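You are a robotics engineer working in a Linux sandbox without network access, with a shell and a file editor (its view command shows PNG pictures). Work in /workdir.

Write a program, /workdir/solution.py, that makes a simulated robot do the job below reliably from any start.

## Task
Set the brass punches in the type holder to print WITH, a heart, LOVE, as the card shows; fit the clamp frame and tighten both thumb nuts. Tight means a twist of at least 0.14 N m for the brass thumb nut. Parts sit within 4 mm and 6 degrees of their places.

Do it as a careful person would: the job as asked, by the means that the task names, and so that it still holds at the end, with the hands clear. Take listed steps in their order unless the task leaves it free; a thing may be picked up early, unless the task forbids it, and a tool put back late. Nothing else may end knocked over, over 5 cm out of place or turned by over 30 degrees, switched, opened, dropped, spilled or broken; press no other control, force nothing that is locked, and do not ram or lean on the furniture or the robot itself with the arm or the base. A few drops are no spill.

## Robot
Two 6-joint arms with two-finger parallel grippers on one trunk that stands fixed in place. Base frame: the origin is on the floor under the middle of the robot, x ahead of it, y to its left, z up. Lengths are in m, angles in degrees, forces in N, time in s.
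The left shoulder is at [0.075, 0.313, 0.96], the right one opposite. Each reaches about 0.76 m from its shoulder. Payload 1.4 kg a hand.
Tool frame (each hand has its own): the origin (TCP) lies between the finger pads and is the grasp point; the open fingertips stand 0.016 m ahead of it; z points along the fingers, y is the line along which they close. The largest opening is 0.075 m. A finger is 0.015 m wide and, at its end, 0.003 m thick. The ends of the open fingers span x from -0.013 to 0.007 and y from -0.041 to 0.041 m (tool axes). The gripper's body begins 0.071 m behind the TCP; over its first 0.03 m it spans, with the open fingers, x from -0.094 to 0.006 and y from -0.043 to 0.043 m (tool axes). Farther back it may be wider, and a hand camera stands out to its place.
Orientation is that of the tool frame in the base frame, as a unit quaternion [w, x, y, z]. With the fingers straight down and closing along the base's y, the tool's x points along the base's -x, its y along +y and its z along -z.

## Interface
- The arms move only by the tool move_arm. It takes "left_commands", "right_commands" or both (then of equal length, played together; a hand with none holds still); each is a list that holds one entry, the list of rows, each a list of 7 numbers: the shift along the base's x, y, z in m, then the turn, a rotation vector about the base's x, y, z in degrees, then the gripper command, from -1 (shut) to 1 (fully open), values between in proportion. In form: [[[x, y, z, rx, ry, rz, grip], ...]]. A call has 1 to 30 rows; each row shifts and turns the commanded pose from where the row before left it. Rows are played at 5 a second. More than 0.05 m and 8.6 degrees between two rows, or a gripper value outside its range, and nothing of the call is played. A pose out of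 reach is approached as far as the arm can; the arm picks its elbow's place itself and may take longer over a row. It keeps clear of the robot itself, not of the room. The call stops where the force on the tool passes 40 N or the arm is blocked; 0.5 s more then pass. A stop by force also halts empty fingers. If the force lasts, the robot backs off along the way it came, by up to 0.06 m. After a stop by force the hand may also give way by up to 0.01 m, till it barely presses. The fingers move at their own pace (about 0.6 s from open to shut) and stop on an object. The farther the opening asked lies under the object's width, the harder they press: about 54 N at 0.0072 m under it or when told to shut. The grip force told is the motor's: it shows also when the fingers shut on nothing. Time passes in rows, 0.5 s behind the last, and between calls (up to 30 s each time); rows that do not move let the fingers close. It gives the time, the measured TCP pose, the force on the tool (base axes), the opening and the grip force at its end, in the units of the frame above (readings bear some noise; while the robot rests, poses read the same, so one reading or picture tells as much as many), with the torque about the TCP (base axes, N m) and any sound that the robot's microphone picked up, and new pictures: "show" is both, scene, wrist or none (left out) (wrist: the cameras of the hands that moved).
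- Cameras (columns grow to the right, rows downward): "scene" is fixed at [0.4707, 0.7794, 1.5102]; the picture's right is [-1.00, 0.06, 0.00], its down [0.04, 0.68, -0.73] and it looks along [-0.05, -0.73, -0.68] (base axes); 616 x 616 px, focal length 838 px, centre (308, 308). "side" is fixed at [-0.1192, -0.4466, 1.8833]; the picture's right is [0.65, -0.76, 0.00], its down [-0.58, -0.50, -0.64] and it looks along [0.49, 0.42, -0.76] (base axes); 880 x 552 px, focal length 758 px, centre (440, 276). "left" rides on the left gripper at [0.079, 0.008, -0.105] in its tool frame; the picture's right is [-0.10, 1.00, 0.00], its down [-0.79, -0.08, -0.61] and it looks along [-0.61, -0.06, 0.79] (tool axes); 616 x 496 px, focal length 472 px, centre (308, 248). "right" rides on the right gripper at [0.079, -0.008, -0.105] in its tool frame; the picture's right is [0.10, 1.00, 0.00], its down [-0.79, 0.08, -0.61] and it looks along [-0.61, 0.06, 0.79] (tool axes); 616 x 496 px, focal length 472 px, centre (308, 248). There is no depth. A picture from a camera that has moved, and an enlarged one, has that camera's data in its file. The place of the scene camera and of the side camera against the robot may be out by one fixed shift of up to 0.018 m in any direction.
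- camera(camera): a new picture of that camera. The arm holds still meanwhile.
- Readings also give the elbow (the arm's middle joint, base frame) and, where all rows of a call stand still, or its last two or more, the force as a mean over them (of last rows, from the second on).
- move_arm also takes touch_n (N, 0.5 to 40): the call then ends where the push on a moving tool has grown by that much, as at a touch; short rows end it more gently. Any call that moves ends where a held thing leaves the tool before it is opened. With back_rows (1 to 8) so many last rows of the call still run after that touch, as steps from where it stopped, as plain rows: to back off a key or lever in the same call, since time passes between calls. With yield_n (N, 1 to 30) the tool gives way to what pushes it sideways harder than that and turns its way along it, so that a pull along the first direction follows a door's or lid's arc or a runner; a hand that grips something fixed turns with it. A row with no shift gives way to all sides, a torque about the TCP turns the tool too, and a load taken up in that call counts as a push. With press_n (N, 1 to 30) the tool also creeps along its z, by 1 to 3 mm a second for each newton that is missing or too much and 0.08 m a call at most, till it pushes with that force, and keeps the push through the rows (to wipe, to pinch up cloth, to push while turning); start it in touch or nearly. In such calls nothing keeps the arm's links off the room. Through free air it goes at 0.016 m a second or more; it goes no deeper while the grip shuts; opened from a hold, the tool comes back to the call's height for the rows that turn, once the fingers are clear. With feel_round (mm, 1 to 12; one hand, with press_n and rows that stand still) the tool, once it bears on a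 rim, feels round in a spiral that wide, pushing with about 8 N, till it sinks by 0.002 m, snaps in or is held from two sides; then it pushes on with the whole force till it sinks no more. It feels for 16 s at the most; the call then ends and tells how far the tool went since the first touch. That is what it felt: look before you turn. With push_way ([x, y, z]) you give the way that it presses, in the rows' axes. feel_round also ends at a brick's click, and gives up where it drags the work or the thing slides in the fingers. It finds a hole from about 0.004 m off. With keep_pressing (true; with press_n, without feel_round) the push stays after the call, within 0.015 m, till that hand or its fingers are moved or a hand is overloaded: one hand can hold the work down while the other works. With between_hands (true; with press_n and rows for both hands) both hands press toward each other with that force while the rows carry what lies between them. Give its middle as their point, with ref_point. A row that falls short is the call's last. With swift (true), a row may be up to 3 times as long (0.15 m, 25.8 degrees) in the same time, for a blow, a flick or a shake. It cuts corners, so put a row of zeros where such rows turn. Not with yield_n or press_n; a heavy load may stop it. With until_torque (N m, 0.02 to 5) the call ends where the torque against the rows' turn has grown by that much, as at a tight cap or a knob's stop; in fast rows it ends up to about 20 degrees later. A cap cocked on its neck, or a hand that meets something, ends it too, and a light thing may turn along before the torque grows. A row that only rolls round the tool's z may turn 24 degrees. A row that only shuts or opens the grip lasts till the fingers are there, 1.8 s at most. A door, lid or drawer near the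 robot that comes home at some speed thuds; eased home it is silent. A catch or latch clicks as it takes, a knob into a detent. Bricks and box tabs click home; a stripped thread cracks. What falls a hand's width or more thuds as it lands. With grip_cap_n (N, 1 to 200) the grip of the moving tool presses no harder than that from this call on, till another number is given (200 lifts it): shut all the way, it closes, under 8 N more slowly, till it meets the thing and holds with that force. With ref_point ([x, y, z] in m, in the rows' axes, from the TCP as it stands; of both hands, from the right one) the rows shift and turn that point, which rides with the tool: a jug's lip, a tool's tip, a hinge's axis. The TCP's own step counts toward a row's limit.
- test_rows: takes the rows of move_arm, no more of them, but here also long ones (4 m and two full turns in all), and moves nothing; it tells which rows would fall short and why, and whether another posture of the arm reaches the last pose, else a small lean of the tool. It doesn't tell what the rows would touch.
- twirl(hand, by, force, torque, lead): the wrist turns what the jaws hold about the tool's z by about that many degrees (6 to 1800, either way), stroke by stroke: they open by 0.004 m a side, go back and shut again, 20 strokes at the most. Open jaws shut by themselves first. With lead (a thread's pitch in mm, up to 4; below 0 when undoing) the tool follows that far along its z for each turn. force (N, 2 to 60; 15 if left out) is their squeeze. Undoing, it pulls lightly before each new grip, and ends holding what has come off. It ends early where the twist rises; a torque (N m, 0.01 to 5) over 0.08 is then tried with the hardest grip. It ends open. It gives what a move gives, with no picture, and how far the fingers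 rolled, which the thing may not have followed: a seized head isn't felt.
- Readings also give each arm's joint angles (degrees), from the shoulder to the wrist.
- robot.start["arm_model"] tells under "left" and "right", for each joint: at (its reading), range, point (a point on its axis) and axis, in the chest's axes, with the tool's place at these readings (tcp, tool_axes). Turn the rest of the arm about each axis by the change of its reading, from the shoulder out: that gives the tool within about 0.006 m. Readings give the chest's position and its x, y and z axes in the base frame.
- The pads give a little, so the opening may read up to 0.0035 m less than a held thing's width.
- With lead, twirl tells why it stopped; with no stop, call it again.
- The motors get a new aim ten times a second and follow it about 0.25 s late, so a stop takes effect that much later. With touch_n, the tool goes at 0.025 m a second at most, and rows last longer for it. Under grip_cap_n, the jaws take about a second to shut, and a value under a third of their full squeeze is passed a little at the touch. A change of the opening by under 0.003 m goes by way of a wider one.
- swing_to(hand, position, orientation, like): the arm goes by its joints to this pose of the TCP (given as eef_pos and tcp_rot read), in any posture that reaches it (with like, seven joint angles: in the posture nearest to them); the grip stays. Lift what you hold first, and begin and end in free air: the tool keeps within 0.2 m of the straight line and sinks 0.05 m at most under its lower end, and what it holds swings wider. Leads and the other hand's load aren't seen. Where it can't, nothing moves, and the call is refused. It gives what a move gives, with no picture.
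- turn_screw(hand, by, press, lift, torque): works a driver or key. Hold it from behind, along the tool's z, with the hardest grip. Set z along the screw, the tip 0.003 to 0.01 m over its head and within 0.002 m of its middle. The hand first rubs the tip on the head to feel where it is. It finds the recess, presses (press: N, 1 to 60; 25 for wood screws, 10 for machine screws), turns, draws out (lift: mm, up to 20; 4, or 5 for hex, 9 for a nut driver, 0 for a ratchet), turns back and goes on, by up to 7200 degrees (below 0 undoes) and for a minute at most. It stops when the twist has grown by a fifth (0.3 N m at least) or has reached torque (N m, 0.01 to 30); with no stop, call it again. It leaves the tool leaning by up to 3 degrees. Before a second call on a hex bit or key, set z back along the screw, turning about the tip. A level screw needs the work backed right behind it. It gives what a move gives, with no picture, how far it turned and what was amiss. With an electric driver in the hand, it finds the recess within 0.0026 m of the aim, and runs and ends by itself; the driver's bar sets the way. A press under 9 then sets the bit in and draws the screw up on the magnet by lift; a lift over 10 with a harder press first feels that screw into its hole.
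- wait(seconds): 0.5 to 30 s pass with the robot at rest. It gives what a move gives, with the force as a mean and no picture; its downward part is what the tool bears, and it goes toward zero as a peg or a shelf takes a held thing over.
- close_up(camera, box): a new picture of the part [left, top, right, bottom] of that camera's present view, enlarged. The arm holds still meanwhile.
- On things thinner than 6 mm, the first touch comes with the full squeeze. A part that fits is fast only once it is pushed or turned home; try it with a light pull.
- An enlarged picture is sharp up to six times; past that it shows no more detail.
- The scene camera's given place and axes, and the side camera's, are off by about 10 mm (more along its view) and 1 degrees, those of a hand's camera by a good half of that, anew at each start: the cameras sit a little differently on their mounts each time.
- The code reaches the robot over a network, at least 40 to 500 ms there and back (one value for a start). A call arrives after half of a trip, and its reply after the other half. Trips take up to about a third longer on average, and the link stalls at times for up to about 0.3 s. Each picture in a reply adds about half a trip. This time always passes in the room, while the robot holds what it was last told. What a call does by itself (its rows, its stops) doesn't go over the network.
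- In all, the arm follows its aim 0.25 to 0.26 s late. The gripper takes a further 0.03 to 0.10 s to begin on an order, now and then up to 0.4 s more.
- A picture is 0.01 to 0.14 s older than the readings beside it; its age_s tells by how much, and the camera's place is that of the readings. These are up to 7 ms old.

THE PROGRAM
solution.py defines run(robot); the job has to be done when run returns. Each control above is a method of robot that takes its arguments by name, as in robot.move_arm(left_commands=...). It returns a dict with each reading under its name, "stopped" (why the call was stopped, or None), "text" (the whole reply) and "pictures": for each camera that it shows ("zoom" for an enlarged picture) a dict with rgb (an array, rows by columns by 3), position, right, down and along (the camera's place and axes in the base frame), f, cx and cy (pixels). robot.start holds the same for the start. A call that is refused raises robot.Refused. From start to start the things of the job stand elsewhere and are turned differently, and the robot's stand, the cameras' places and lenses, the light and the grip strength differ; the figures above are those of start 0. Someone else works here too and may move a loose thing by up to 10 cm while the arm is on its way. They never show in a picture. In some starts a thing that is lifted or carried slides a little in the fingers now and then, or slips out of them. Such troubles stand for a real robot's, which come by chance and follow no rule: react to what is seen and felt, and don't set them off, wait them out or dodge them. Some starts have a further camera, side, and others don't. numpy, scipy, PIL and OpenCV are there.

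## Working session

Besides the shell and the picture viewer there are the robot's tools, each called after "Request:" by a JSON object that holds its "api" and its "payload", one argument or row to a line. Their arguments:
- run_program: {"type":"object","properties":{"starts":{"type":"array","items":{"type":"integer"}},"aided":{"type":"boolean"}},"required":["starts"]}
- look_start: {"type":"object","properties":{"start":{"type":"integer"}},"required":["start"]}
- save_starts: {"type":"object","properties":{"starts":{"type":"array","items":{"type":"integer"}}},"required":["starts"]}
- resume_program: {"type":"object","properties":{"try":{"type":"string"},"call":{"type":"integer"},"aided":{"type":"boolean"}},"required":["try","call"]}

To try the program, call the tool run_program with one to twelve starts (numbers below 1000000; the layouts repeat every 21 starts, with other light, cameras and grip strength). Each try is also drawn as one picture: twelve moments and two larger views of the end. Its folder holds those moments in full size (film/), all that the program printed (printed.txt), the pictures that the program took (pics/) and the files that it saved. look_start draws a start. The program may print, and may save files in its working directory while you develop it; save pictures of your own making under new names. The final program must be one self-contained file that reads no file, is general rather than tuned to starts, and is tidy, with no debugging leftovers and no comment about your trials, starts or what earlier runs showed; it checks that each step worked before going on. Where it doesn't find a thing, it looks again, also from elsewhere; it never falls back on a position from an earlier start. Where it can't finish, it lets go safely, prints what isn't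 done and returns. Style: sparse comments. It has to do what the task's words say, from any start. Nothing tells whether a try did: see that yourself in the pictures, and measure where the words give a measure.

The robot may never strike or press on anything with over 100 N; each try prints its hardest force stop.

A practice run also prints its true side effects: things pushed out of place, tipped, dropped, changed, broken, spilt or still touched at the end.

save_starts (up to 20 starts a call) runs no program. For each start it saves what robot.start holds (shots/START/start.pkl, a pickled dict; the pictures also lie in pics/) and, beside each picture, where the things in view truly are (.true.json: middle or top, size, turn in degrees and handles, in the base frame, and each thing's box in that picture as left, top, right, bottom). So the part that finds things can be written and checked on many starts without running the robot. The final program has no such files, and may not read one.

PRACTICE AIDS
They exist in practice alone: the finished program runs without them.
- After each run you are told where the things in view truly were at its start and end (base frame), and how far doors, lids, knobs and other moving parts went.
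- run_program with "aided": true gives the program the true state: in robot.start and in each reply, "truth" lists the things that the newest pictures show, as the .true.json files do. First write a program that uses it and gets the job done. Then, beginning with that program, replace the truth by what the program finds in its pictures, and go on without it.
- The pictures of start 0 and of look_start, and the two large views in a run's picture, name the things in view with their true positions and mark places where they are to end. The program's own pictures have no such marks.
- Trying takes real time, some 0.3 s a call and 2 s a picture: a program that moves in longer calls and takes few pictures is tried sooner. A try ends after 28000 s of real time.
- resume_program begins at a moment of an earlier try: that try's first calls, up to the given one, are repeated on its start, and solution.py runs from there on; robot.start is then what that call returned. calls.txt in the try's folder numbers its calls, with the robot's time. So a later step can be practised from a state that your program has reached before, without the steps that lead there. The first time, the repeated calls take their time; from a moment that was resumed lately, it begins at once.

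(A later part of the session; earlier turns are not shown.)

Request:
{"api": "run_program", "payload": {
  "starts": [63,85,86,88,90,93,95,96,97,102,100,105]
}}

```text
start 63: the program ran to its end; ended at 1340 s after 654 calls; force stops 0; side effects: type e on the floor; picture: runs/043_start63/film.png
truly, at the start (base frame, m): type holder middle [0.653, -0.032, 0.775], turned -92.0 degrees; letter w punch middle [0.486, 0.035, 0.772], turned 25.0 degrees; letter i punch middle [0.543, 0.3, 0.764], turned 102.0 degrees; letter t punch middle [0.46, 0.216, 0.772], turned -91.0 degrees; letter h punch middle [0.495, 0.157, 0.783], turned 78.0 degrees; heart punch middle [0.686, 0.246, 0.772], turned -48.0 degrees; letter l punch middle [0.533, 0.344, 0.772], turned -162.0 degrees; letter o punch middle [0.682, 0.143, 0.772], turned -15.0 degrees; letter v punch middle [0.614, 0.34, 0.772], turned 82.0 degrees; letter e punch middle [0.451, 0.236, 0.766], turned -117.0 degrees; clamp frame middle [0.56, -0.036, 0.774], turned -94.0 degrees; brass thumb nut middle [0.492, -0.052, 0.765], turned 175.0 degrees; brass thumb nut middle [0.489, -0.164, 0.765], turned -24.0 degrees; letter n punch middle [0.568, 0.181, 0.78], turned -90.0 degrees; frame rest middle [0.56, -0.036, 0.766], turned -94.0 degrees; type board middle [0.568, 0.2, 0.765], turned -90.0 degrees
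truly, at the end (base frame, m): type holder middle [0.48, -0.194, 0.775], turned -89.0 degrees; letter w punch middle [0.481, -0.252, 0.782], turned -89.0 degrees; letter i punch middle [0.481, -0.237, 0.782], turned 91.0 degrees; letter t punch middle [0.481, -0.225, 0.782], turned -89.0 degrees; letter h punch middle [0.48, -0.21, 0.782], turned -89.0 degrees; heart punch middle [0.463, 0.012, 0.782], turned 120.0 degrees; letter l punch middle [0.533, 0.344, 0.772], turned -162.0 degrees; letter o punch middle [0.682, 0.143, 0.772], turned -15.0 degrees; letter v punch middle [0.614, 0.34, 0.772], turned 82.0 degrees; letter e punch middle [-0.109, 0.271, 0.006], turned 105.0 degrees; clamp frame middle [0.543, -0.115, 0.774], turned -79.0 degrees; brass thumb nut middle [0.501, -0.049, 0.765], turned -154.0 degrees; brass thumb nut middle [0.552, -0.2, 0.765], turned -130.0 degrees; letter a punch middle [0.511, 0.132, 0.778], turned 73.0 degrees; setting card middle [0.634, -0.247, 0.815], turned -95.0 degrees; type board middle [0.462, 0.063, 0.765], turned -80.0 degrees
Stopped: a part cannot be taken where it lies.
Not done: the punches heart L O V E, the clamp frame, 2 of the nuts.

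start 85: the program ran to its end; ended at 1316 s after 742 calls; force stops 0; side effects: none; picture: runs/043_start85/film.png
truly, at the start (base frame, m): type holder middle [0.476, -0.111, 0.775], turned 76.0 degrees; letter w punch middle [0.338, 0.228, 0.772], turned -92.0 degrees; letter i punch middle [0.298, 0.162, 0.772], turned -170.0 degrees; letter t punch middle [0.502, 0.239, 0.772], turned 32.0 degrees; letter h punch middle [0.417, 0.142, 0.782], turned 116.0 degrees; heart punch middle [0.454, 0.272, 0.772], turned 20.0 degrees; letter l punch middle [0.332, 0.171, 0.783], turned 28.0 degrees; letter o punch middle [0.376, 0.036, 0.783], turned 38.0 degrees; letter v punch middle [0.297, 0.022, 0.772], turned 113.0 degrees; letter e punch middle [0.434, 0.219, 0.772], turned 173.0 degrees; clamp frame middle [0.349, -0.13, 0.774], turned -92.0 degrees; brass thumb nut middle [0.574, -0.041, 0.765], turned -87.0 degrees; brass thumb nut middle [0.324, -0.345, 0.765], turned -121.0 degrees; frame rest middle [0.349, -0.13, 0.766], turned -92.0 degrees; letter n punch middle [0.418, 0.081, 0.78], turned -90.0 degrees; type board middle [0.418, 0.1, 0.765], turned -90.0 degrees
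truly, at the end (base frame, m): type holder middle [0.403, -0.259, 0.775], turned 78.0 degrees; letter w punch middle [0.392, -0.316, 0.782], turned -102.0 degrees; letter i punch middle [0.395, -0.301, 0.782], turned 78.0 degrees; letter t punch middle [0.397, -0.29, 0.782], turned -102.0 degrees; letter h punch middle [0.4, -0.275, 0.782], turned 78.0 degrees; heart punch middle [0.403, -0.259, 0.782], turned -102.0 degrees; letter l punch middle [0.406, -0.245, 0.782], turned -102.0 degrees; letter o punch middle [0.409, -0.231, 0.782], turned 78.0 degrees; letter v punch middle [0.412, -0.215, 0.782], turned -102.0 degrees; letter e punch middle [0.415, -0.201, 0.782], turned -102.0 degrees; clamp frame middle [0.403, -0.26, 0.778], turned -102.0 degrees; brass thumb nut middle [0.423, -0.161, 0.786], turned 145.0 degrees; brass thumb nut middle [0.383, -0.358, 0.786], turned -5.0 degrees; setting card middle [0.49, -0.344, 0.815], turned -90.0 degrees; frame rest middle [0.349, -0.13, 0.766], turned -92.0 degrees; letter a punch middle [0.48, 0.157, 0.78], turned -90.0 degrees
The type is set and both nuts are tight.

start 86: the program ran to its end; ended at 1363 s after 821 calls; force stops 0; side effects: none; picture: runs/043_start86/film.png
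truly, at the start (base frame, m): type holder middle [0.568, -0.078, 0.775], turned -93.0 degrees; letter w punch middle [0.5, 0.245, 0.777], turned -153.0 degrees; letter i punch middle [0.516, 0.334, 0.772], turned 45.0 degrees; letter t punch middle [0.489, 0.135, 0.783], turned -179.0 degrees; letter h punch middle [0.434, 0.197, 0.783], turned -153.0 degrees; heart punch middle [0.43, 0.013, 0.772], turned 26.0 degrees; letter l punch middle [0.546, 0.069, 0.783], turned 61.0 degrees; letter o punch middle [0.637, -0.003, 0.772], turned 1.0 degrees; letter v punch middle [0.417, -0.04, 0.772], turned 120.0 degrees; letter e punch middle [0.596, 0.288, 0.772], turned -70.0 degrees; clamp frame middle [0.49, -0.078, 0.774], turned -94.0 degrees; brass thumb nut middle [0.421, -0.101, 0.765], turned -101.0 degrees; brass thumb nut middle [0.498, -0.24, 0.765], turned -164.0 degrees; frame rest middle [0.49, -0.078, 0.766], turned -94.0 degrees; setting card middle [0.582, -0.286, 0.815], turned -89.0 degrees; letter n punch middle [0.522, 0.129, 0.78], turned -90.0 degrees
truly, at the end (base frame, m): type holder middle [0.415, -0.243, 0.775], turned -92.0 degrees; letter w punch middle [0.414, -0.3, 0.782], turned -91.0 degrees; letter i punch middle [0.414, -0.285, 0.782], turned 88.0 degrees; letter t punch middle [0.415, -0.273, 0.782], turned -91.0 degrees; letter h punch middle [0.415, -0.258, 0.782], turned 89.0 degrees; heart punch middle [0.416, -0.242, 0.782], turned -91.0 degrees; letter l punch middle [0.416, -0.228, 0.782], turned -91.0 degrees; letter o punch middle [0.416, -0.213, 0.782], turned -91.0 degrees; letter v punch middle [0.417, -0.197, 0.782], turned -91.0 degrees; letter e punch middle [0.417, -0.183, 0.782], turned -92.0 degrees; clamp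 frame middle [0.416, -0.242, 0.778], turned -92.0 degrees; brass thumb nut middle [0.413, -0.343, 0.786], turned 79.0 degrees; brass thumb nut middle [0.418, -0.143, 0.786], turned 133.0 degrees; setting card middle [0.582, -0.286, 0.815], turned -89.0 degrees; type board middle [0.522, 0.148, 0.765], turned -90.0 degrees; letter n punch middle [0.522, 0.129, 0.78], turned -90.0 degrees
The type is set and both nuts are tight.

start 88: the program ran to its end; ended at 1225 s after 723 calls; force stops 0; side effects: none; picture: runs/043_start88/film.png
truly, at the start (base frame, m): type holder middle [0.546, -0.178, 0.775], turned -92.0 degrees; letter w punch middle [0.527, 0.233, 0.772], turned -75.0 degrees; letter i punch middle [0.488, 0.07, 0.783], turned -166.0 degrees; letter t punch middle [0.372, -0.16, 0.772], turned -25.0 degrees; letter h punch middle [0.394, 0.055, 0.783], turned -94.0 degrees; heart punch middle [0.368, 0.175, 0.772], turned -171.0 degrees; letter l punch middle [0.364, 0.224, 0.772], turned -164.0 degrees; letter o punch middle [0.364, -0.08, 0.772], turned -24.0 degrees; letter v punch middle [0.588, 0.04, 0.772], turned -51.0 degrees; letter e punch middle [0.365, -0.031, 0.777], turned 102.0 degrees; clamp frame middle [0.44, -0.173, 0.774], turned -81.0 degrees; brass thumb nut middle [0.377, -0.357, 0.765], turned -102.0 degrees; brass thumb nut middle [0.458, -0.328, 0.765], turned 176.0 degrees; frame rest middle [0.44, -0.173, 0.766], turned -81.0 degrees; letter n punch middle [0.468, 0.031, 0.78], turned -90.0 degrees; type board middle [0.468, 0.05, 0.765], turned -90.0 degrees
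truly, at the end (base frame, m): type holder middle [0.374, -0.325, 0.775], turned -91.0 degrees; letter w punch middle [0.373, -0.383, 0.782], turned -91.0 degrees; letter i punch middle [0.374, -0.367, 0.782], turned 89.0 degrees; letter t punch middle [0.374, -0.356, 0.782], turned -91.0 degrees; letter h punch middle [0.374, -0.34, 0.782], turned -91.0 degrees; heart punch middle [0.374, -0.324, 0.782], turned -91.0 degrees; letter l punch middle [0.374, -0.31, 0.782], turned -91.0 degrees; letter o punch middle [0.375, -0.296, 0.782], turned 89.0 degrees; letter v punch middle [0.375, -0.279, 0.782], turned -91.0 degrees; letter e punch middle [0.375, -0.265, 0.782], turned -91.0 degrees; clamp frame middle [0.374, -0.325, 0.778], turned -91.0 degrees; brass thumb nut middle [0.376, -0.225, 0.786], turned 96.0 degrees; brass thumb nut middle [0.372, -0.425, 0.786], turned -74.0 degrees; setting card middle [0.544, -0.391, 0.815], turned -88.0 degrees; frame rest middle [0.44, -0.173, 0.766], turned -81.0 degrees; letter a punch middle [0.53, 0.107, 0.78], turned -90.0 degrees
The type is set and both nuts are tight.

start 90: the program ran to its end; ended at 1492 s after 787 calls; force stops 0; side effects: none; picture: runs/043_start90/film.png
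truly, at the start (base frame, m): type holder middle [0.552, -0.182, 0.775], turned -86.0 degrees; letter w punch middle [0.516, 0.204, 0.772], turned 170.0 degrees; letter i punch middle [0.479, 0.146, 0.783], turned 0.0 degrees; letter t punch middle [0.622, -0.017, 0.783], turned -60.0 degrees; letter h punch middle [0.538, -0.016, 0.783], turned 55.0 degrees; heart punch middle [0.582, 0.216, 0.772], turned -80.0 degrees; letter l punch middle [0.413, 0.035, 0.772], turned 41.0 degrees; letter o punch middle [0.397, 0.089, 0.772], turned 144.0 degrees; letter v punch middle [0.41, -0.038, 0.772], turned -134.0 degrees; letter e punch middle [0.628, -0.148, 0.772], turned -129.0 degrees; clamp frame middle [0.48, -0.172, 0.774], turned -90.0 degrees; brass thumb nut middle [0.465, -0.388, 0.765], turned 32.0 degrees; brass thumb nut middle [0.407, -0.422, 0.765], turned -17.0 degrees; frame rest middle [0.48, -0.172, 0.766], turned -90.0 degrees; setting card middle [0.551, -0.391, 0.815], turned -90.0 degrees
truly, at the end (base frame, m): type holder middle [0.406, -0.178, 0.775], turned -91.0 degrees; letter w punch middle [0.405, -0.235, 0.782], turned -91.0 degrees; letter i punch middle [0.405, -0.22, 0.782], turned 89.0 degrees; letter t punch middle [0.405, -0.209, 0.782], turned -91.0 degrees; letter h punch middle [0.406, -0.193, 0.782], turned 89.0 degrees; heart punch middle [0.406, -0.177, 0.782], turned -91.0 degrees; letter l punch middle [0.406, -0.163, 0.782], turned -91.0 degrees; letter o punch middle [0.407, -0.148, 0.782], turned 89.0 degrees; letter v punch middle [0.407, -0.132, 0.782], turned -91.0 degrees; letter e punch middle [0.407, -0.117, 0.782], turned -92.0 degrees; clamp frame middle [0.406, -0.179, 0.778], turned -91.0 degrees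; brass thumb nut middle [0.404, -0.278, 0.786], turned -33.0 degrees; brass thumb nut middle [0.408, -0.078, 0.786], turned 52.0 degrees; setting card middle [0.551, -0.391, 0.815], turned -90.0 degrees; frame rest middle [0.48, -0.172, 0.766], turned -90.0 degrees
The type is set and both nuts are tight.

start 93: the program ran to its end; ended at 1775 s after 934 calls; force stops 0; side effects: none; picture: runs/043_start93/film.png
truly, at the start (base frame, m): type holder middle [0.569, -0.134, 0.775], turned -93.0 degrees; letter w punch middle [0.394, 0.063, 0.772], turned 165.0 degrees; letter i punch middle [0.422, -0.125, 0.772], turned -138.0 degrees; letter t punch middle [0.636, 0.028, 0.772], turned 67.0 degrees; letter h punch middle [0.489, 0.128, 0.782], turned -117.0 degrees; heart punch middle [0.419, -0.051, 0.772], turned 15.0 degrees; letter l punch middle [0.637, 0.077, 0.772], turned -120.0 degrees; letter o punch middle [0.472, 0.037, 0.783], turned 32.0 degrees; letter v punch middle [0.471, 0.293, 0.772], turned -131.0 degrees; letter e punch middle [0.441, 0.081, 0.78], turned -151.0 degrees; clamp frame middle [0.491, -0.111, 0.774], turned -91.0 degrees; brass thumb nut middle [0.439, -0.301, 0.765], turned 133.0 degrees; brass thumb nut middle [0.497, -0.263, 0.765], turned -146.0 degrees; frame rest middle [0.491, -0.111, 0.766], turned -91.0 degrees; setting card middle [0.601, -0.342, 0.815], turned -91.0 degrees; letter n punch middle [0.501, 0.087, 0.78], turned -88.0 degrees
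truly, at the end (base frame, m): type holder middle [0.424, -0.313, 0.775], turned -83.0 degrees; letter w punch middle [0.431, -0.37, 0.782], turned -83.0 degrees; letter i punch middle [0.429, -0.355, 0.782], turned -83.0 degrees; letter t punch middle [0.428, -0.343, 0.782], turned -83.0 degrees; letter h punch middle [0.426, -0.328, 0.782], turned -83.0 degrees; heart punch middle [0.424, -0.312, 0.782], turned -83.0 degrees; letter l punch middle [0.423, -0.298, 0.782], turned -83.0 degrees; letter o punch middle [0.421, -0.284, 0.782], turned -83.0 degrees; letter v punch middle [0.419, -0.267, 0.782], turned -83.0 degrees; letter e punch middle [0.417, -0.253, 0.782], turned -83.0 degrees; clamp frame middle [0.425, -0.313, 0.778], turned -83.0 degrees; brass thumb nut middle [0.412, -0.213, 0.786], turned -48.0 degrees; brass thumb nut middle [0.436, -0.412, 0.786], turned 53.0 degrees; setting card middle [0.601, -0.342, 0.815], turned -91.0 degrees; frame rest middle [0.491, -0.111, 0.766], turned -91.0 degrees; letter a punch middle [0.56, 0.166, 0.78], turned -88.0 degrees
The type is set and both nuts are tight.

start 95: the program ran to its end; ended at 1321 s after 758 calls; force stops 0; side effects: none; picture: runs/043_start95/film.png
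truly, at the start (base frame, m): type holder middle [0.546, 0.013, 0.775], turned -91.0 degrees; letter w punch middle [0.433, 0.381, 0.772], turned -120.0 degrees; letter i punch middle [0.422, 0.301, 0.783], turned -98.0 degrees; letter t punch middle [0.577, 0.39, 0.772], turned -21.0 degrees; letter h punch middle [0.399, 0.041, 0.772], turned 74.0 degrees; heart punch middle [0.346, 0.204, 0.768], turned 150.0 degrees; letter l punch middle [0.55, 0.435, 0.772], turned -15.0 degrees; letter o punch middle [0.589, 0.218, 0.772], turned -55.0 degrees; letter v punch middle [0.366, 0.362, 0.772], turned 41.0 degrees; letter e punch middle [0.35, 0.104, 0.772], turned 140.0 degrees; clamp frame middle [0.472, 0.015, 0.774], turned -87.0 degrees; brass thumb nut middle [0.347, 0.05, 0.765], turned 58.0 degrees; brass thumb nut middle [0.44, -0.182, 0.765], turned -68.0 degrees; letter n punch middle [0.468, 0.231, 0.78], turned -90.0 degrees; type board middle [0.468, 0.25, 0.765], turned -90.0 degrees; frame rest middle [0.472, 0.015, 0.766], turned -87.0 degrees
truly, at the end (base frame, m): type holder middle [0.384, -0.104, 0.775], turned -90.0 degrees; letter w punch middle [0.385, -0.161, 0.782], turned -90.0 degrees; letter i punch middle [0.385, -0.146, 0.782], turned 90.0 degrees; letter t punch middle [0.385, -0.135, 0.782], turned -90.0 degrees; letter h punch middle [0.385, -0.119, 0.782], turned -90.0 degrees; heart punch middle [0.385, -0.103, 0.782], turned -90.0 degrees; letter l punch middle [0.385, -0.089, 0.782], turned -90.0 degrees; letter o punch middle [0.385, -0.075, 0.782], turned 90.0 degrees; letter v punch middle [0.385, -0.058, 0.782], turned -90.0 degrees; letter e punch middle [0.385, -0.044, 0.782], turned -90.0 degrees; clamp frame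 middle [0.385, -0.104, 0.778], turned -90.0 degrees; brass thumb nut middle [0.384, -0.204, 0.786], turned -45.0 degrees; brass thumb nut middle [0.385, -0.004, 0.786], turned -115.0 degrees; type board middle [0.468, 0.25, 0.765], turned -90.0 degrees; letter n punch middle [0.468, 0.231, 0.78], turned -90.0 degrees; letter a punch middle [0.53, 0.307, 0.78], turned -90.0 degrees
The type is set and both nuts are tight.

start 96: the program ran to its end; ended at 1176 s after 719 calls; force stops 0; side effects: none; picture: runs/043_start96/film.png
truly, at the start (base frame, m): type holder middle [0.576, -0.134, 0.775], turned -90.0 degrees; letter w punch middle [0.413, -0.05, 0.772], turned -131.0 degrees; letter i punch middle [0.385, 0.098, 0.772], turned -5.0 degrees; letter t punch middle [0.548, 0.23, 0.772], turned 87.0 degrees; letter h punch middle [0.429, 0.027, 0.783], turned -172.0 degrees; heart punch middle [0.486, 0.268, 0.772], turned -60.0 degrees; letter l punch middle [0.638, 0.123, 0.772], turned -100.0 degrees; letter o punch middle [0.427, 0.222, 0.772], turned -146.0 degrees; letter v punch middle [0.423, -0.106, 0.772], turned -174.0 degrees; letter e punch middle [0.472, 0.221, 0.772], turned -11.0 degrees; clamp frame middle [0.48, -0.122, 0.774], turned -90.0 degrees; brass thumb nut middle [0.469, -0.33, 0.765], turned 125.0 degrees; brass thumb nut middle [0.423, -0.255, 0.765], turned 47.0 degrees; frame rest middle [0.48, -0.122, 0.766], turned -90.0 degrees; letter n punch middle [0.518, 0.081, 0.78], turned -90.0 degrees; type board middle [0.518, 0.1, 0.765], turned -90.0 degrees
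truly, at the end (base frame, m): type holder middle [0.414, -0.26, 0.775], turned -89.0 degrees; letter w punch middle [0.415, -0.318, 0.782], turned -90.0 degrees; letter i punch middle [0.415, -0.302, 0.782], turned -90.0 degrees; letter t punch middle [0.415, -0.291, 0.782], turned -90.0 degrees; letter h punch middle [0.415, -0.275, 0.782], turned -90.0 degrees; heart punch middle [0.414, -0.259, 0.782], turned -90.0 degrees; letter l punch middle [0.414, -0.245, 0.782], turned -90.0 degrees; letter o punch middle [0.414, -0.231, 0.782], turned -90.0 degrees; letter v punch middle [0.414, -0.214, 0.782], turned -90.0 degrees; letter e punch middle [0.414, -0.2, 0.782], turned -90.0 degrees; clamp frame middle [0.414, -0.261, 0.778], turned -90.0 degrees; brass thumb nut middle [0.415, -0.36, 0.786], turned -7.0 degrees; brass thumb nut middle [0.414, -0.16, 0.786], turned 53.0 degrees; setting card middle [0.59, -0.344, 0.815], turned -90.0 degrees; frame rest middle [0.48, -0.122, 0.766], turned -90.0 degrees; letter a punch middle [0.58, 0.157, 0.78], turned -90.0 degrees
The type is set and both nuts are tight.

start 97: the program ran to its end; ended at 1399 s after 811 calls; force stops 0; side effects: none; picture: runs/043_start97/film.png
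truly, at the start (base frame, m): type holder middle [0.476, -0.079, 0.775], turned -99.0 degrees; letter w punch middle [0.322, 0.084, 0.783], turned -147.0 degrees; letter i punch middle [0.421, 0.303, 0.772], turned 44.0 degrees; letter t punch middle [0.341, 0.326, 0.772], turned 21.0 degrees; letter h punch middle [0.329, 0.032, 0.772], turned -53.0 degrees; heart punch middle [0.527, 0.134, 0.772], turned -1.0 degrees; letter l punch middle [0.466, 0.245, 0.777], turned 20.0 degrees; letter o punch middle [0.522, 0.063, 0.769], turned -167.0 degrees; letter v punch middle [0.41, 0.26, 0.767], turned 72.0 degrees; letter e punch middle [0.536, 0.234, 0.772], turned -87.0 degrees; clamp frame middle [0.388, -0.078, 0.774], turned -91.0 degrees; brass thumb nut middle [0.365, -0.271, 0.765], turned 67.0 degrees; brass thumb nut middle [0.33, -0.341, 0.765], turned 73.0 degrees; letter n punch middle [0.404, 0.134, 0.78], turned -94.0 degrees; type board middle [0.405, 0.153, 0.765], turned -94.0 degrees; letter a punch middle [0.471, 0.205, 0.78], turned -94.0 degrees
truly, at the end (base frame, m): type holder middle [0.317, -0.114, 0.775], turned -87.0 degrees; letter w punch middle [0.32, -0.171, 0.782], turned -87.0 degrees; letter i punch middle [0.319, -0.155, 0.782], turned 93.0 degrees; letter t punch middle [0.319, -0.144, 0.782], turned -87.0 degrees; letter h punch middle [0.318, -0.128, 0.782], turned -87.0 degrees; heart punch middle [0.317, -0.112, 0.782], turned -87.0 degrees; letter l punch middle [0.316, -0.098, 0.782], turned -87.0 degrees; letter o punch middle [0.315, -0.083, 0.782], turned -87.0 degrees; letter v punch middle [0.314, -0.067, 0.782], turned -87.0 degrees; letter e punch middle [0.313, -0.053, 0.782], turned -87.0 degrees; clamp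 frame middle [0.317, -0.115, 0.778], turned -87.0 degrees; brass thumb nut middle [0.323, -0.214, 0.786], turned 3.0 degrees; brass thumb nut middle [0.311, -0.014, 0.786], turned 150.0 degrees; setting card middle [0.497, -0.295, 0.815], turned -84.0 degrees; letter a punch middle [0.471, 0.205, 0.78], turned -94.0 degrees; type board middle [0.405, 0.153, 0.765], turned -94.0 degrees
The type is set and both nuts are tight.

start 102: the program ran to its end; ended at 1667 s after 961 calls; force stops 0; side effects: none; picture: runs/043_start102/film.png
truly, at the start (base frame, m): type holder middle [0.53, -0.122, 0.775], turned -90.0 degrees; letter w punch middle [0.58, 0.045, 0.772], turned 171.0 degrees; letter i punch middle [0.422, 0.145, 0.783], turned 129.0 degrees; letter t punch middle [0.382, -0.055, 0.772], turned -172.0 degrees; letter h punch middle [0.405, 0.204, 0.772], turned 124.0 degrees; heart punch middle [0.354, -0.01, 0.772], turned -53.0 degrees; letter l punch middle [0.478, 0.253, 0.772], turned -35.0 degrees; letter o punch middle [0.483, -0.061, 0.772], turned 0.0 degrees; letter v punch middle [0.549, 0.28, 0.772], turned -47.0 degrees; letter e punch middle [0.345, 0.115, 0.772], turned -59.0 degrees; clamp frame middle [0.43, -0.122, 0.774], turned -90.0 degrees; brass thumb nut middle [0.581, -0.234, 0.765], turned -63.0 degrees; brass thumb nut middle [0.393, -0.348, 0.765], turned 41.0 degrees; frame rest middle [0.43, -0.122, 0.766], turned -90.0 degrees; letter n punch middle [0.468, 0.081, 0.78], turned -90.0 degrees; type board middle [0.468, 0.1, 0.765], turned -90.0 degrees
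truly, at the end (base frame, m): type holder middle [0.36, -0.212, 0.775], turned -91.0 degrees; letter w punch middle [0.359, -0.27, 0.782], turned -91.0 degrees; letter i punch middle [0.359, -0.254, 0.782], turned 89.0 degrees; letter t punch middle [0.359, -0.243, 0.782], turned -91.0 degrees; letter h punch middle [0.36, -0.227, 0.782], turned 89.0 degrees; heart punch middle [0.36, -0.211, 0.782], turned -91.0 degrees; letter l punch middle [0.361, -0.197, 0.782], turned -91.0 degrees; letter o punch middle [0.361, -0.183, 0.782], turned -91.0 degrees; letter v punch middle [0.361, -0.166, 0.782], turned -91.0 degrees; letter e punch middle [0.361, -0.152, 0.782], turned -91.0 degrees; clamp frame middle [0.361, -0.213, 0.778], turned -91.0 degrees; brass thumb nut middle [0.362, -0.112, 0.786], turned -85.0 degrees; brass thumb nut middle [0.358, -0.312, 0.786], turned -22.0 degrees; setting card middle [0.498, -0.35, 0.815], turned -91.0 degrees; frame rest middle [0.43, -0.122, 0.766], turned -90.0 degrees; letter a punch middle [0.53, 0.157, 0.78], turned -90.0 degrees
The type is set and both nuts are tight.

start 100: the program ran to its end; ended at 1352 s after 753 calls; force stops 0; side effects: none; picture: runs/043_start100/film.png
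truly, at the start (base frame, m): type holder middle [0.586, -0.024, 0.775], turned -88.0 degrees; letter w punch middle [0.412, 0.107, 0.772], turned 26.0 degrees; letter i punch middle [0.451, 0.335, 0.772], turned -101.0 degrees; letter t punch middle [0.518, 0.354, 0.772], turned -39.0 degrees; letter h punch middle [0.629, 0.188, 0.772], turned 154.0 degrees; heart punch middle [0.414, 0.03, 0.772], turned -16.0 degrees; letter l punch middle [0.574, 0.319, 0.772], turned 163.0 degrees; letter o punch middle [0.633, 0.271, 0.772], turned -107.0 degrees; letter v punch middle [0.424, 0.39, 0.772], turned 156.0 degrees; letter e punch middle [0.544, 0.119, 0.783], turned 5.0 degrees; clamp frame middle [0.481, -0.034, 0.774], turned -85.0 degrees; brass thumb nut middle [0.449, -0.217, 0.765], turned 46.0 degrees; brass thumb nut middle [0.457, -0.275, 0.765], turned -153.0 degrees; frame rest middle [0.481, -0.034, 0.766], turned -85.0 degrees; letter n punch middle [0.518, 0.181, 0.78], turned -90.0 degrees; type board middle [0.518, 0.2, 0.765], turned -90.0 degrees
truly, at the end (base frame, m): type holder middle [0.414, -0.116, 0.775], turned -85.0 degrees; letter w punch middle [0.419, -0.173, 0.782], turned -85.0 degrees; letter i punch middle [0.418, -0.158, 0.782], turned 95.0 degrees; letter t punch middle [0.417, -0.147, 0.782], turned -85.0 degrees; letter h punch middle [0.415, -0.131, 0.782], turned 95.0 degrees; heart punch middle [0.414, -0.115, 0.782], turned -85.0 degrees; letter l punch middle [0.412, -0.101, 0.782], turned -85.0 degrees; letter o punch middle [0.411, -0.087, 0.782], turned 95.0 degrees; letter v punch middle [0.41, -0.071, 0.782], turned -85.0 degrees; letter e punch middle [0.408, -0.057, 0.782], turned -85.0 degrees; clamp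 frame middle [0.414, -0.116, 0.778], turned -85.0 degrees; brass thumb nut middle [0.404, -0.016, 0.786], turned -103.0 degrees; brass thumb nut middle [0.423, -0.216, 0.786], turned 89.0 degrees; type board middle [0.518, 0.2, 0.765], turned -90.0 degrees; letter n punch middle [0.518, 0.181, 0.78], turned -90.0 degrees; letter a punch middle [0.58, 0.257, 0.78], turned -90.0 degrees
The type is set and both nuts are tight.

start 105: the program ran to its end; ended at 950 s after 552 calls; force stops 0; side effects: type t on the floor; picture: runs/043_start105/film.png
truly, at the start (base frame, m): type holder middle [0.653, -0.033, 0.775], turned -92.0 degrees; letter w punch middle [0.486, 0.035, 0.772], turned 25.0 degrees; letter i punch middle [0.544, 0.3, 0.764], turned 102.0 degrees; letter t punch middle [0.46, 0.216, 0.772], turned -91.0 degrees; letter h punch middle [0.495, 0.157, 0.783], turned 78.0 degrees; heart punch middle [0.686, 0.246, 0.772], turned -48.0 degrees; letter l punch middle [0.533, 0.344, 0.772], turned -162.0 degrees; letter o punch middle [0.682, 0.143, 0.772], turned -15.0 degrees; letter v punch middle [0.614, 0.34, 0.772], turned 82.0 degrees; letter e punch middle [0.451, 0.236, 0.766], turned -117.0 degrees; clamp frame middle [0.559, -0.036, 0.774], turned -94.0 degrees; brass thumb nut middle [0.492, -0.052, 0.765], turned 175.0 degrees; brass thumb nut middle [0.489, -0.165, 0.765], turned -24.0 degrees; letter n punch middle [0.568, 0.181, 0.78], turned -90.0 degrees; type board middle [0.568, 0.2, 0.765], turned -90.0 degrees; frame rest middle [0.559, -0.036, 0.766], turned -94.0 degrees
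truly, at the end (base frame, m): type holder middle [0.476, -0.2, 0.775], turned -90.0 degrees; letter w punch middle [0.476, -0.258, 0.782], turned -90.0 degrees; letter i punch middle [0.476, -0.242, 0.782], turned 90.0 degrees; letter t punch middle [0.497, 0.189, 0.011], turned -87.0 degrees; letter h punch middle [0.496, 0.157, 0.782], turned 78.0 degrees; heart punch middle [0.686, 0.246, 0.772], turned -48.0 degrees; letter l punch middle [0.533, 0.344, 0.772], turned -162.0 degrees; letter o punch middle [0.682, 0.143, 0.772], turned -15.0 degrees; letter v punch middle [0.614, 0.34, 0.772], turned 82.0 degrees; letter e punch middle [0.507, 0.18, 0.78], turned 50.0 degrees; clamp frame middle [0.559, -0.036, 0.774], turned -94.0 degrees; brass thumb nut middle [0.492, -0.052, 0.765], turned 175.0 degrees; brass thumb nut middle [0.547, -0.191, 0.765], turned -120.0 degrees; type board middle [0.569, 0.2, 0.765], turned -90.0 degrees; letter n punch middle [0.569, 0.181, 0.78], turned -90.0 degrees; setting card middle [0.634, -0.248, 0.815], turned -95.0 degrees
Stopped: a part is nowhere to be seen.
Not done: the punches T H heart L O V E, the clamp frame, 2 of the nuts.
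```

```bash
cd /workdir && cat runs/043_start105/printed.txt | tail -20; ls runs/043_start105 runs/043_start105/pics | head -30; ls runs/043_start105/pics | wc -l; head -c 3000 runs/043_start105/calls.txt
```

```text
Stopped: a part is nowhere to be seen.
Not done: the punches T H heart L O V E, the clamp frame, 2 of the nuts.
runs/043_start105:
calls.txt
film
film.png
pics
printed.txt
solution.py

runs/043_start105/pics:
000_left.json
000_left.png
000_right.json
000_right.png
000_scene.json
000_scene.png
000_side.json
000_side.png
004_left.json
004_left.png
006_left.json
006_left.png
010_right.json
010_right.png
013_right.json
013_right.png
018_scene.json
018_scene.png
019_zoom.json
019_zoom.png
020_zoom.json
486
1 3.3 s move_arm
2 5.2 s move_arm
3 5.5 s camera
4 8.0 s move_arm
5 8.3 s camera
6 11.0 s move_arm
7 13.8 s move_arm
8 14.1 s camera
9 16.4 s move_arm
10 16.7 s camera
11 19.4 s move_arm
12 20.8 s move_arm
13 22.2 s move_arm
14 22.5 s camera
15 24.3 s close_up
16 27.7 s close_up
17 31.1 s close_up
18 31.6 s close_up
19 32.1 s close_up
20 33.2 s close_up
21 34.5 s close_up
22 35.6 s close_up
23 36.9 s close_up
24 38.2 s close_up
25 42.8 s move_arm
26 43.1 s camera
27 44.9 s close_up
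28 45.5 s close_up
29 46.2 s close_up
30 46.8 s close_up
31 50.0 s move_arm
32 50.3 s camera
33 51.6 s close_up
34 52.3 s close_up
35 52.9 s close_up
36 54.4 s close_up
37 57.5 s move_arm
38 57.9 s camera
39 61.0 s move_arm
40 61.2 s camera
41 64.9 s move_arm
42 65.2 s camera
43 69.7 s move_arm
44 73.2 s move_arm
45 73.5 s camera
46 75.2 s close_up
47 77.9 s move_arm
48 78.2 s camera
49 82.1 s move_arm
50 82.4 s camera
51 85.0 s move_arm
52 85.3 s camera
53 88.4 s move_arm
54 88.7 s camera
55 93.7 s move_arm
56 94.0 s camera
57 95.7 s move_arm
58 97.3 s move_arm
59 98.5 s move_arm
60 99.8 s move_arm
61 101.0 s move_arm
62 102.2 s move_arm
63 103.5 s move_arm
64 104.7 s move_arm
65 106.7 s move_arm
66 110.6 s move_arm
67 110.9 s camera
68 112.7 s move_arm
69 114.3 s move_arm
70 115.5 s move_arm
71 116.7 s move_arm
72 118.7 s move_arm
73 119.0 s camera
74 122.7 s move_arm
75 123.1 s camera
76 125.1 s move_arm
77 126.7 s move_arm
78 127.9 s move_arm
79 129.1 s move_arm
80 130.3 s move_arm
81 131.5 s move_arm
82 133.5 s move_arm
83 138.1 s move_arm
84 138.3 s camera
85 144.0 s move_arm
86 145.6 s move_arm
87 147.0 s move_arm
88 148.5 s move_arm
89 150.7 s move_arm
90 151.0 s camera
91 155.2 s move_arm
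92 159.2 s move_arm
93 159.5 s camera
94 160.1 s close_up
95 162.0 s move_arm
96 162.2 s camera
97 162.9 s close_up
98 166.8 s move_arm
99 167.1 s camera
100 168.8 s move_arm
101 170.0 s move_arm
102 171.6 s move_arm
103 172.9 s move_arm
104 174.0 s move_arm
105 175.2 s move_arm
106 176.4 s move_arm
107 177.7 s move_arm
108 178.8 s move_arm
109 180.8 s move_arm
110 185.6 s move_arm
111 185.9 s camera
112 187.8 s move_arm
113 189.0 s move_arm
114 190.6 s move_arm
115 191.8 s move_arm
116 194.0 s move_arm
117 194.3 s camera
118 198.7 s move_arm
119 202.8 s move_arm
120 203.1 s camera
121 204.7 s move_arm
122 206.3 s move_arm
123 207.5 s move_arm
124 208.8 s move_arm
125 209.9 s move_arm
126 211.9 s move_arm
127 219.3 s move_arm
128 219.6 s camera
129 222.8 s move_arm
130 224.0 s move_arm
131 225.4 s move_arm
132 225.7 s camera
133 228.6 s move_arm
134 229.8 s move_arm
135 231.2 s move_arm
136 232.3 s move_arm
137 233.9 s move_arm
138 235.2 s move_arm
139 237.4 s move_arm
140 237.7 s camera
141 241.5 s move_arm
142 244.7 s move_arm
143 245.0 s camera
144 249.4 s move_arm
145 249.7 s camera
146 250.4 s close_up
147 252.4 s move_arm
148 252.7 s camera
149 256.8 s move_arm
150 257.1 s camera
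151 257.7 s close_up
152 258.2 s close_up
153 259.9 s move_arm
154 261.1 s move_arm
155 262
```

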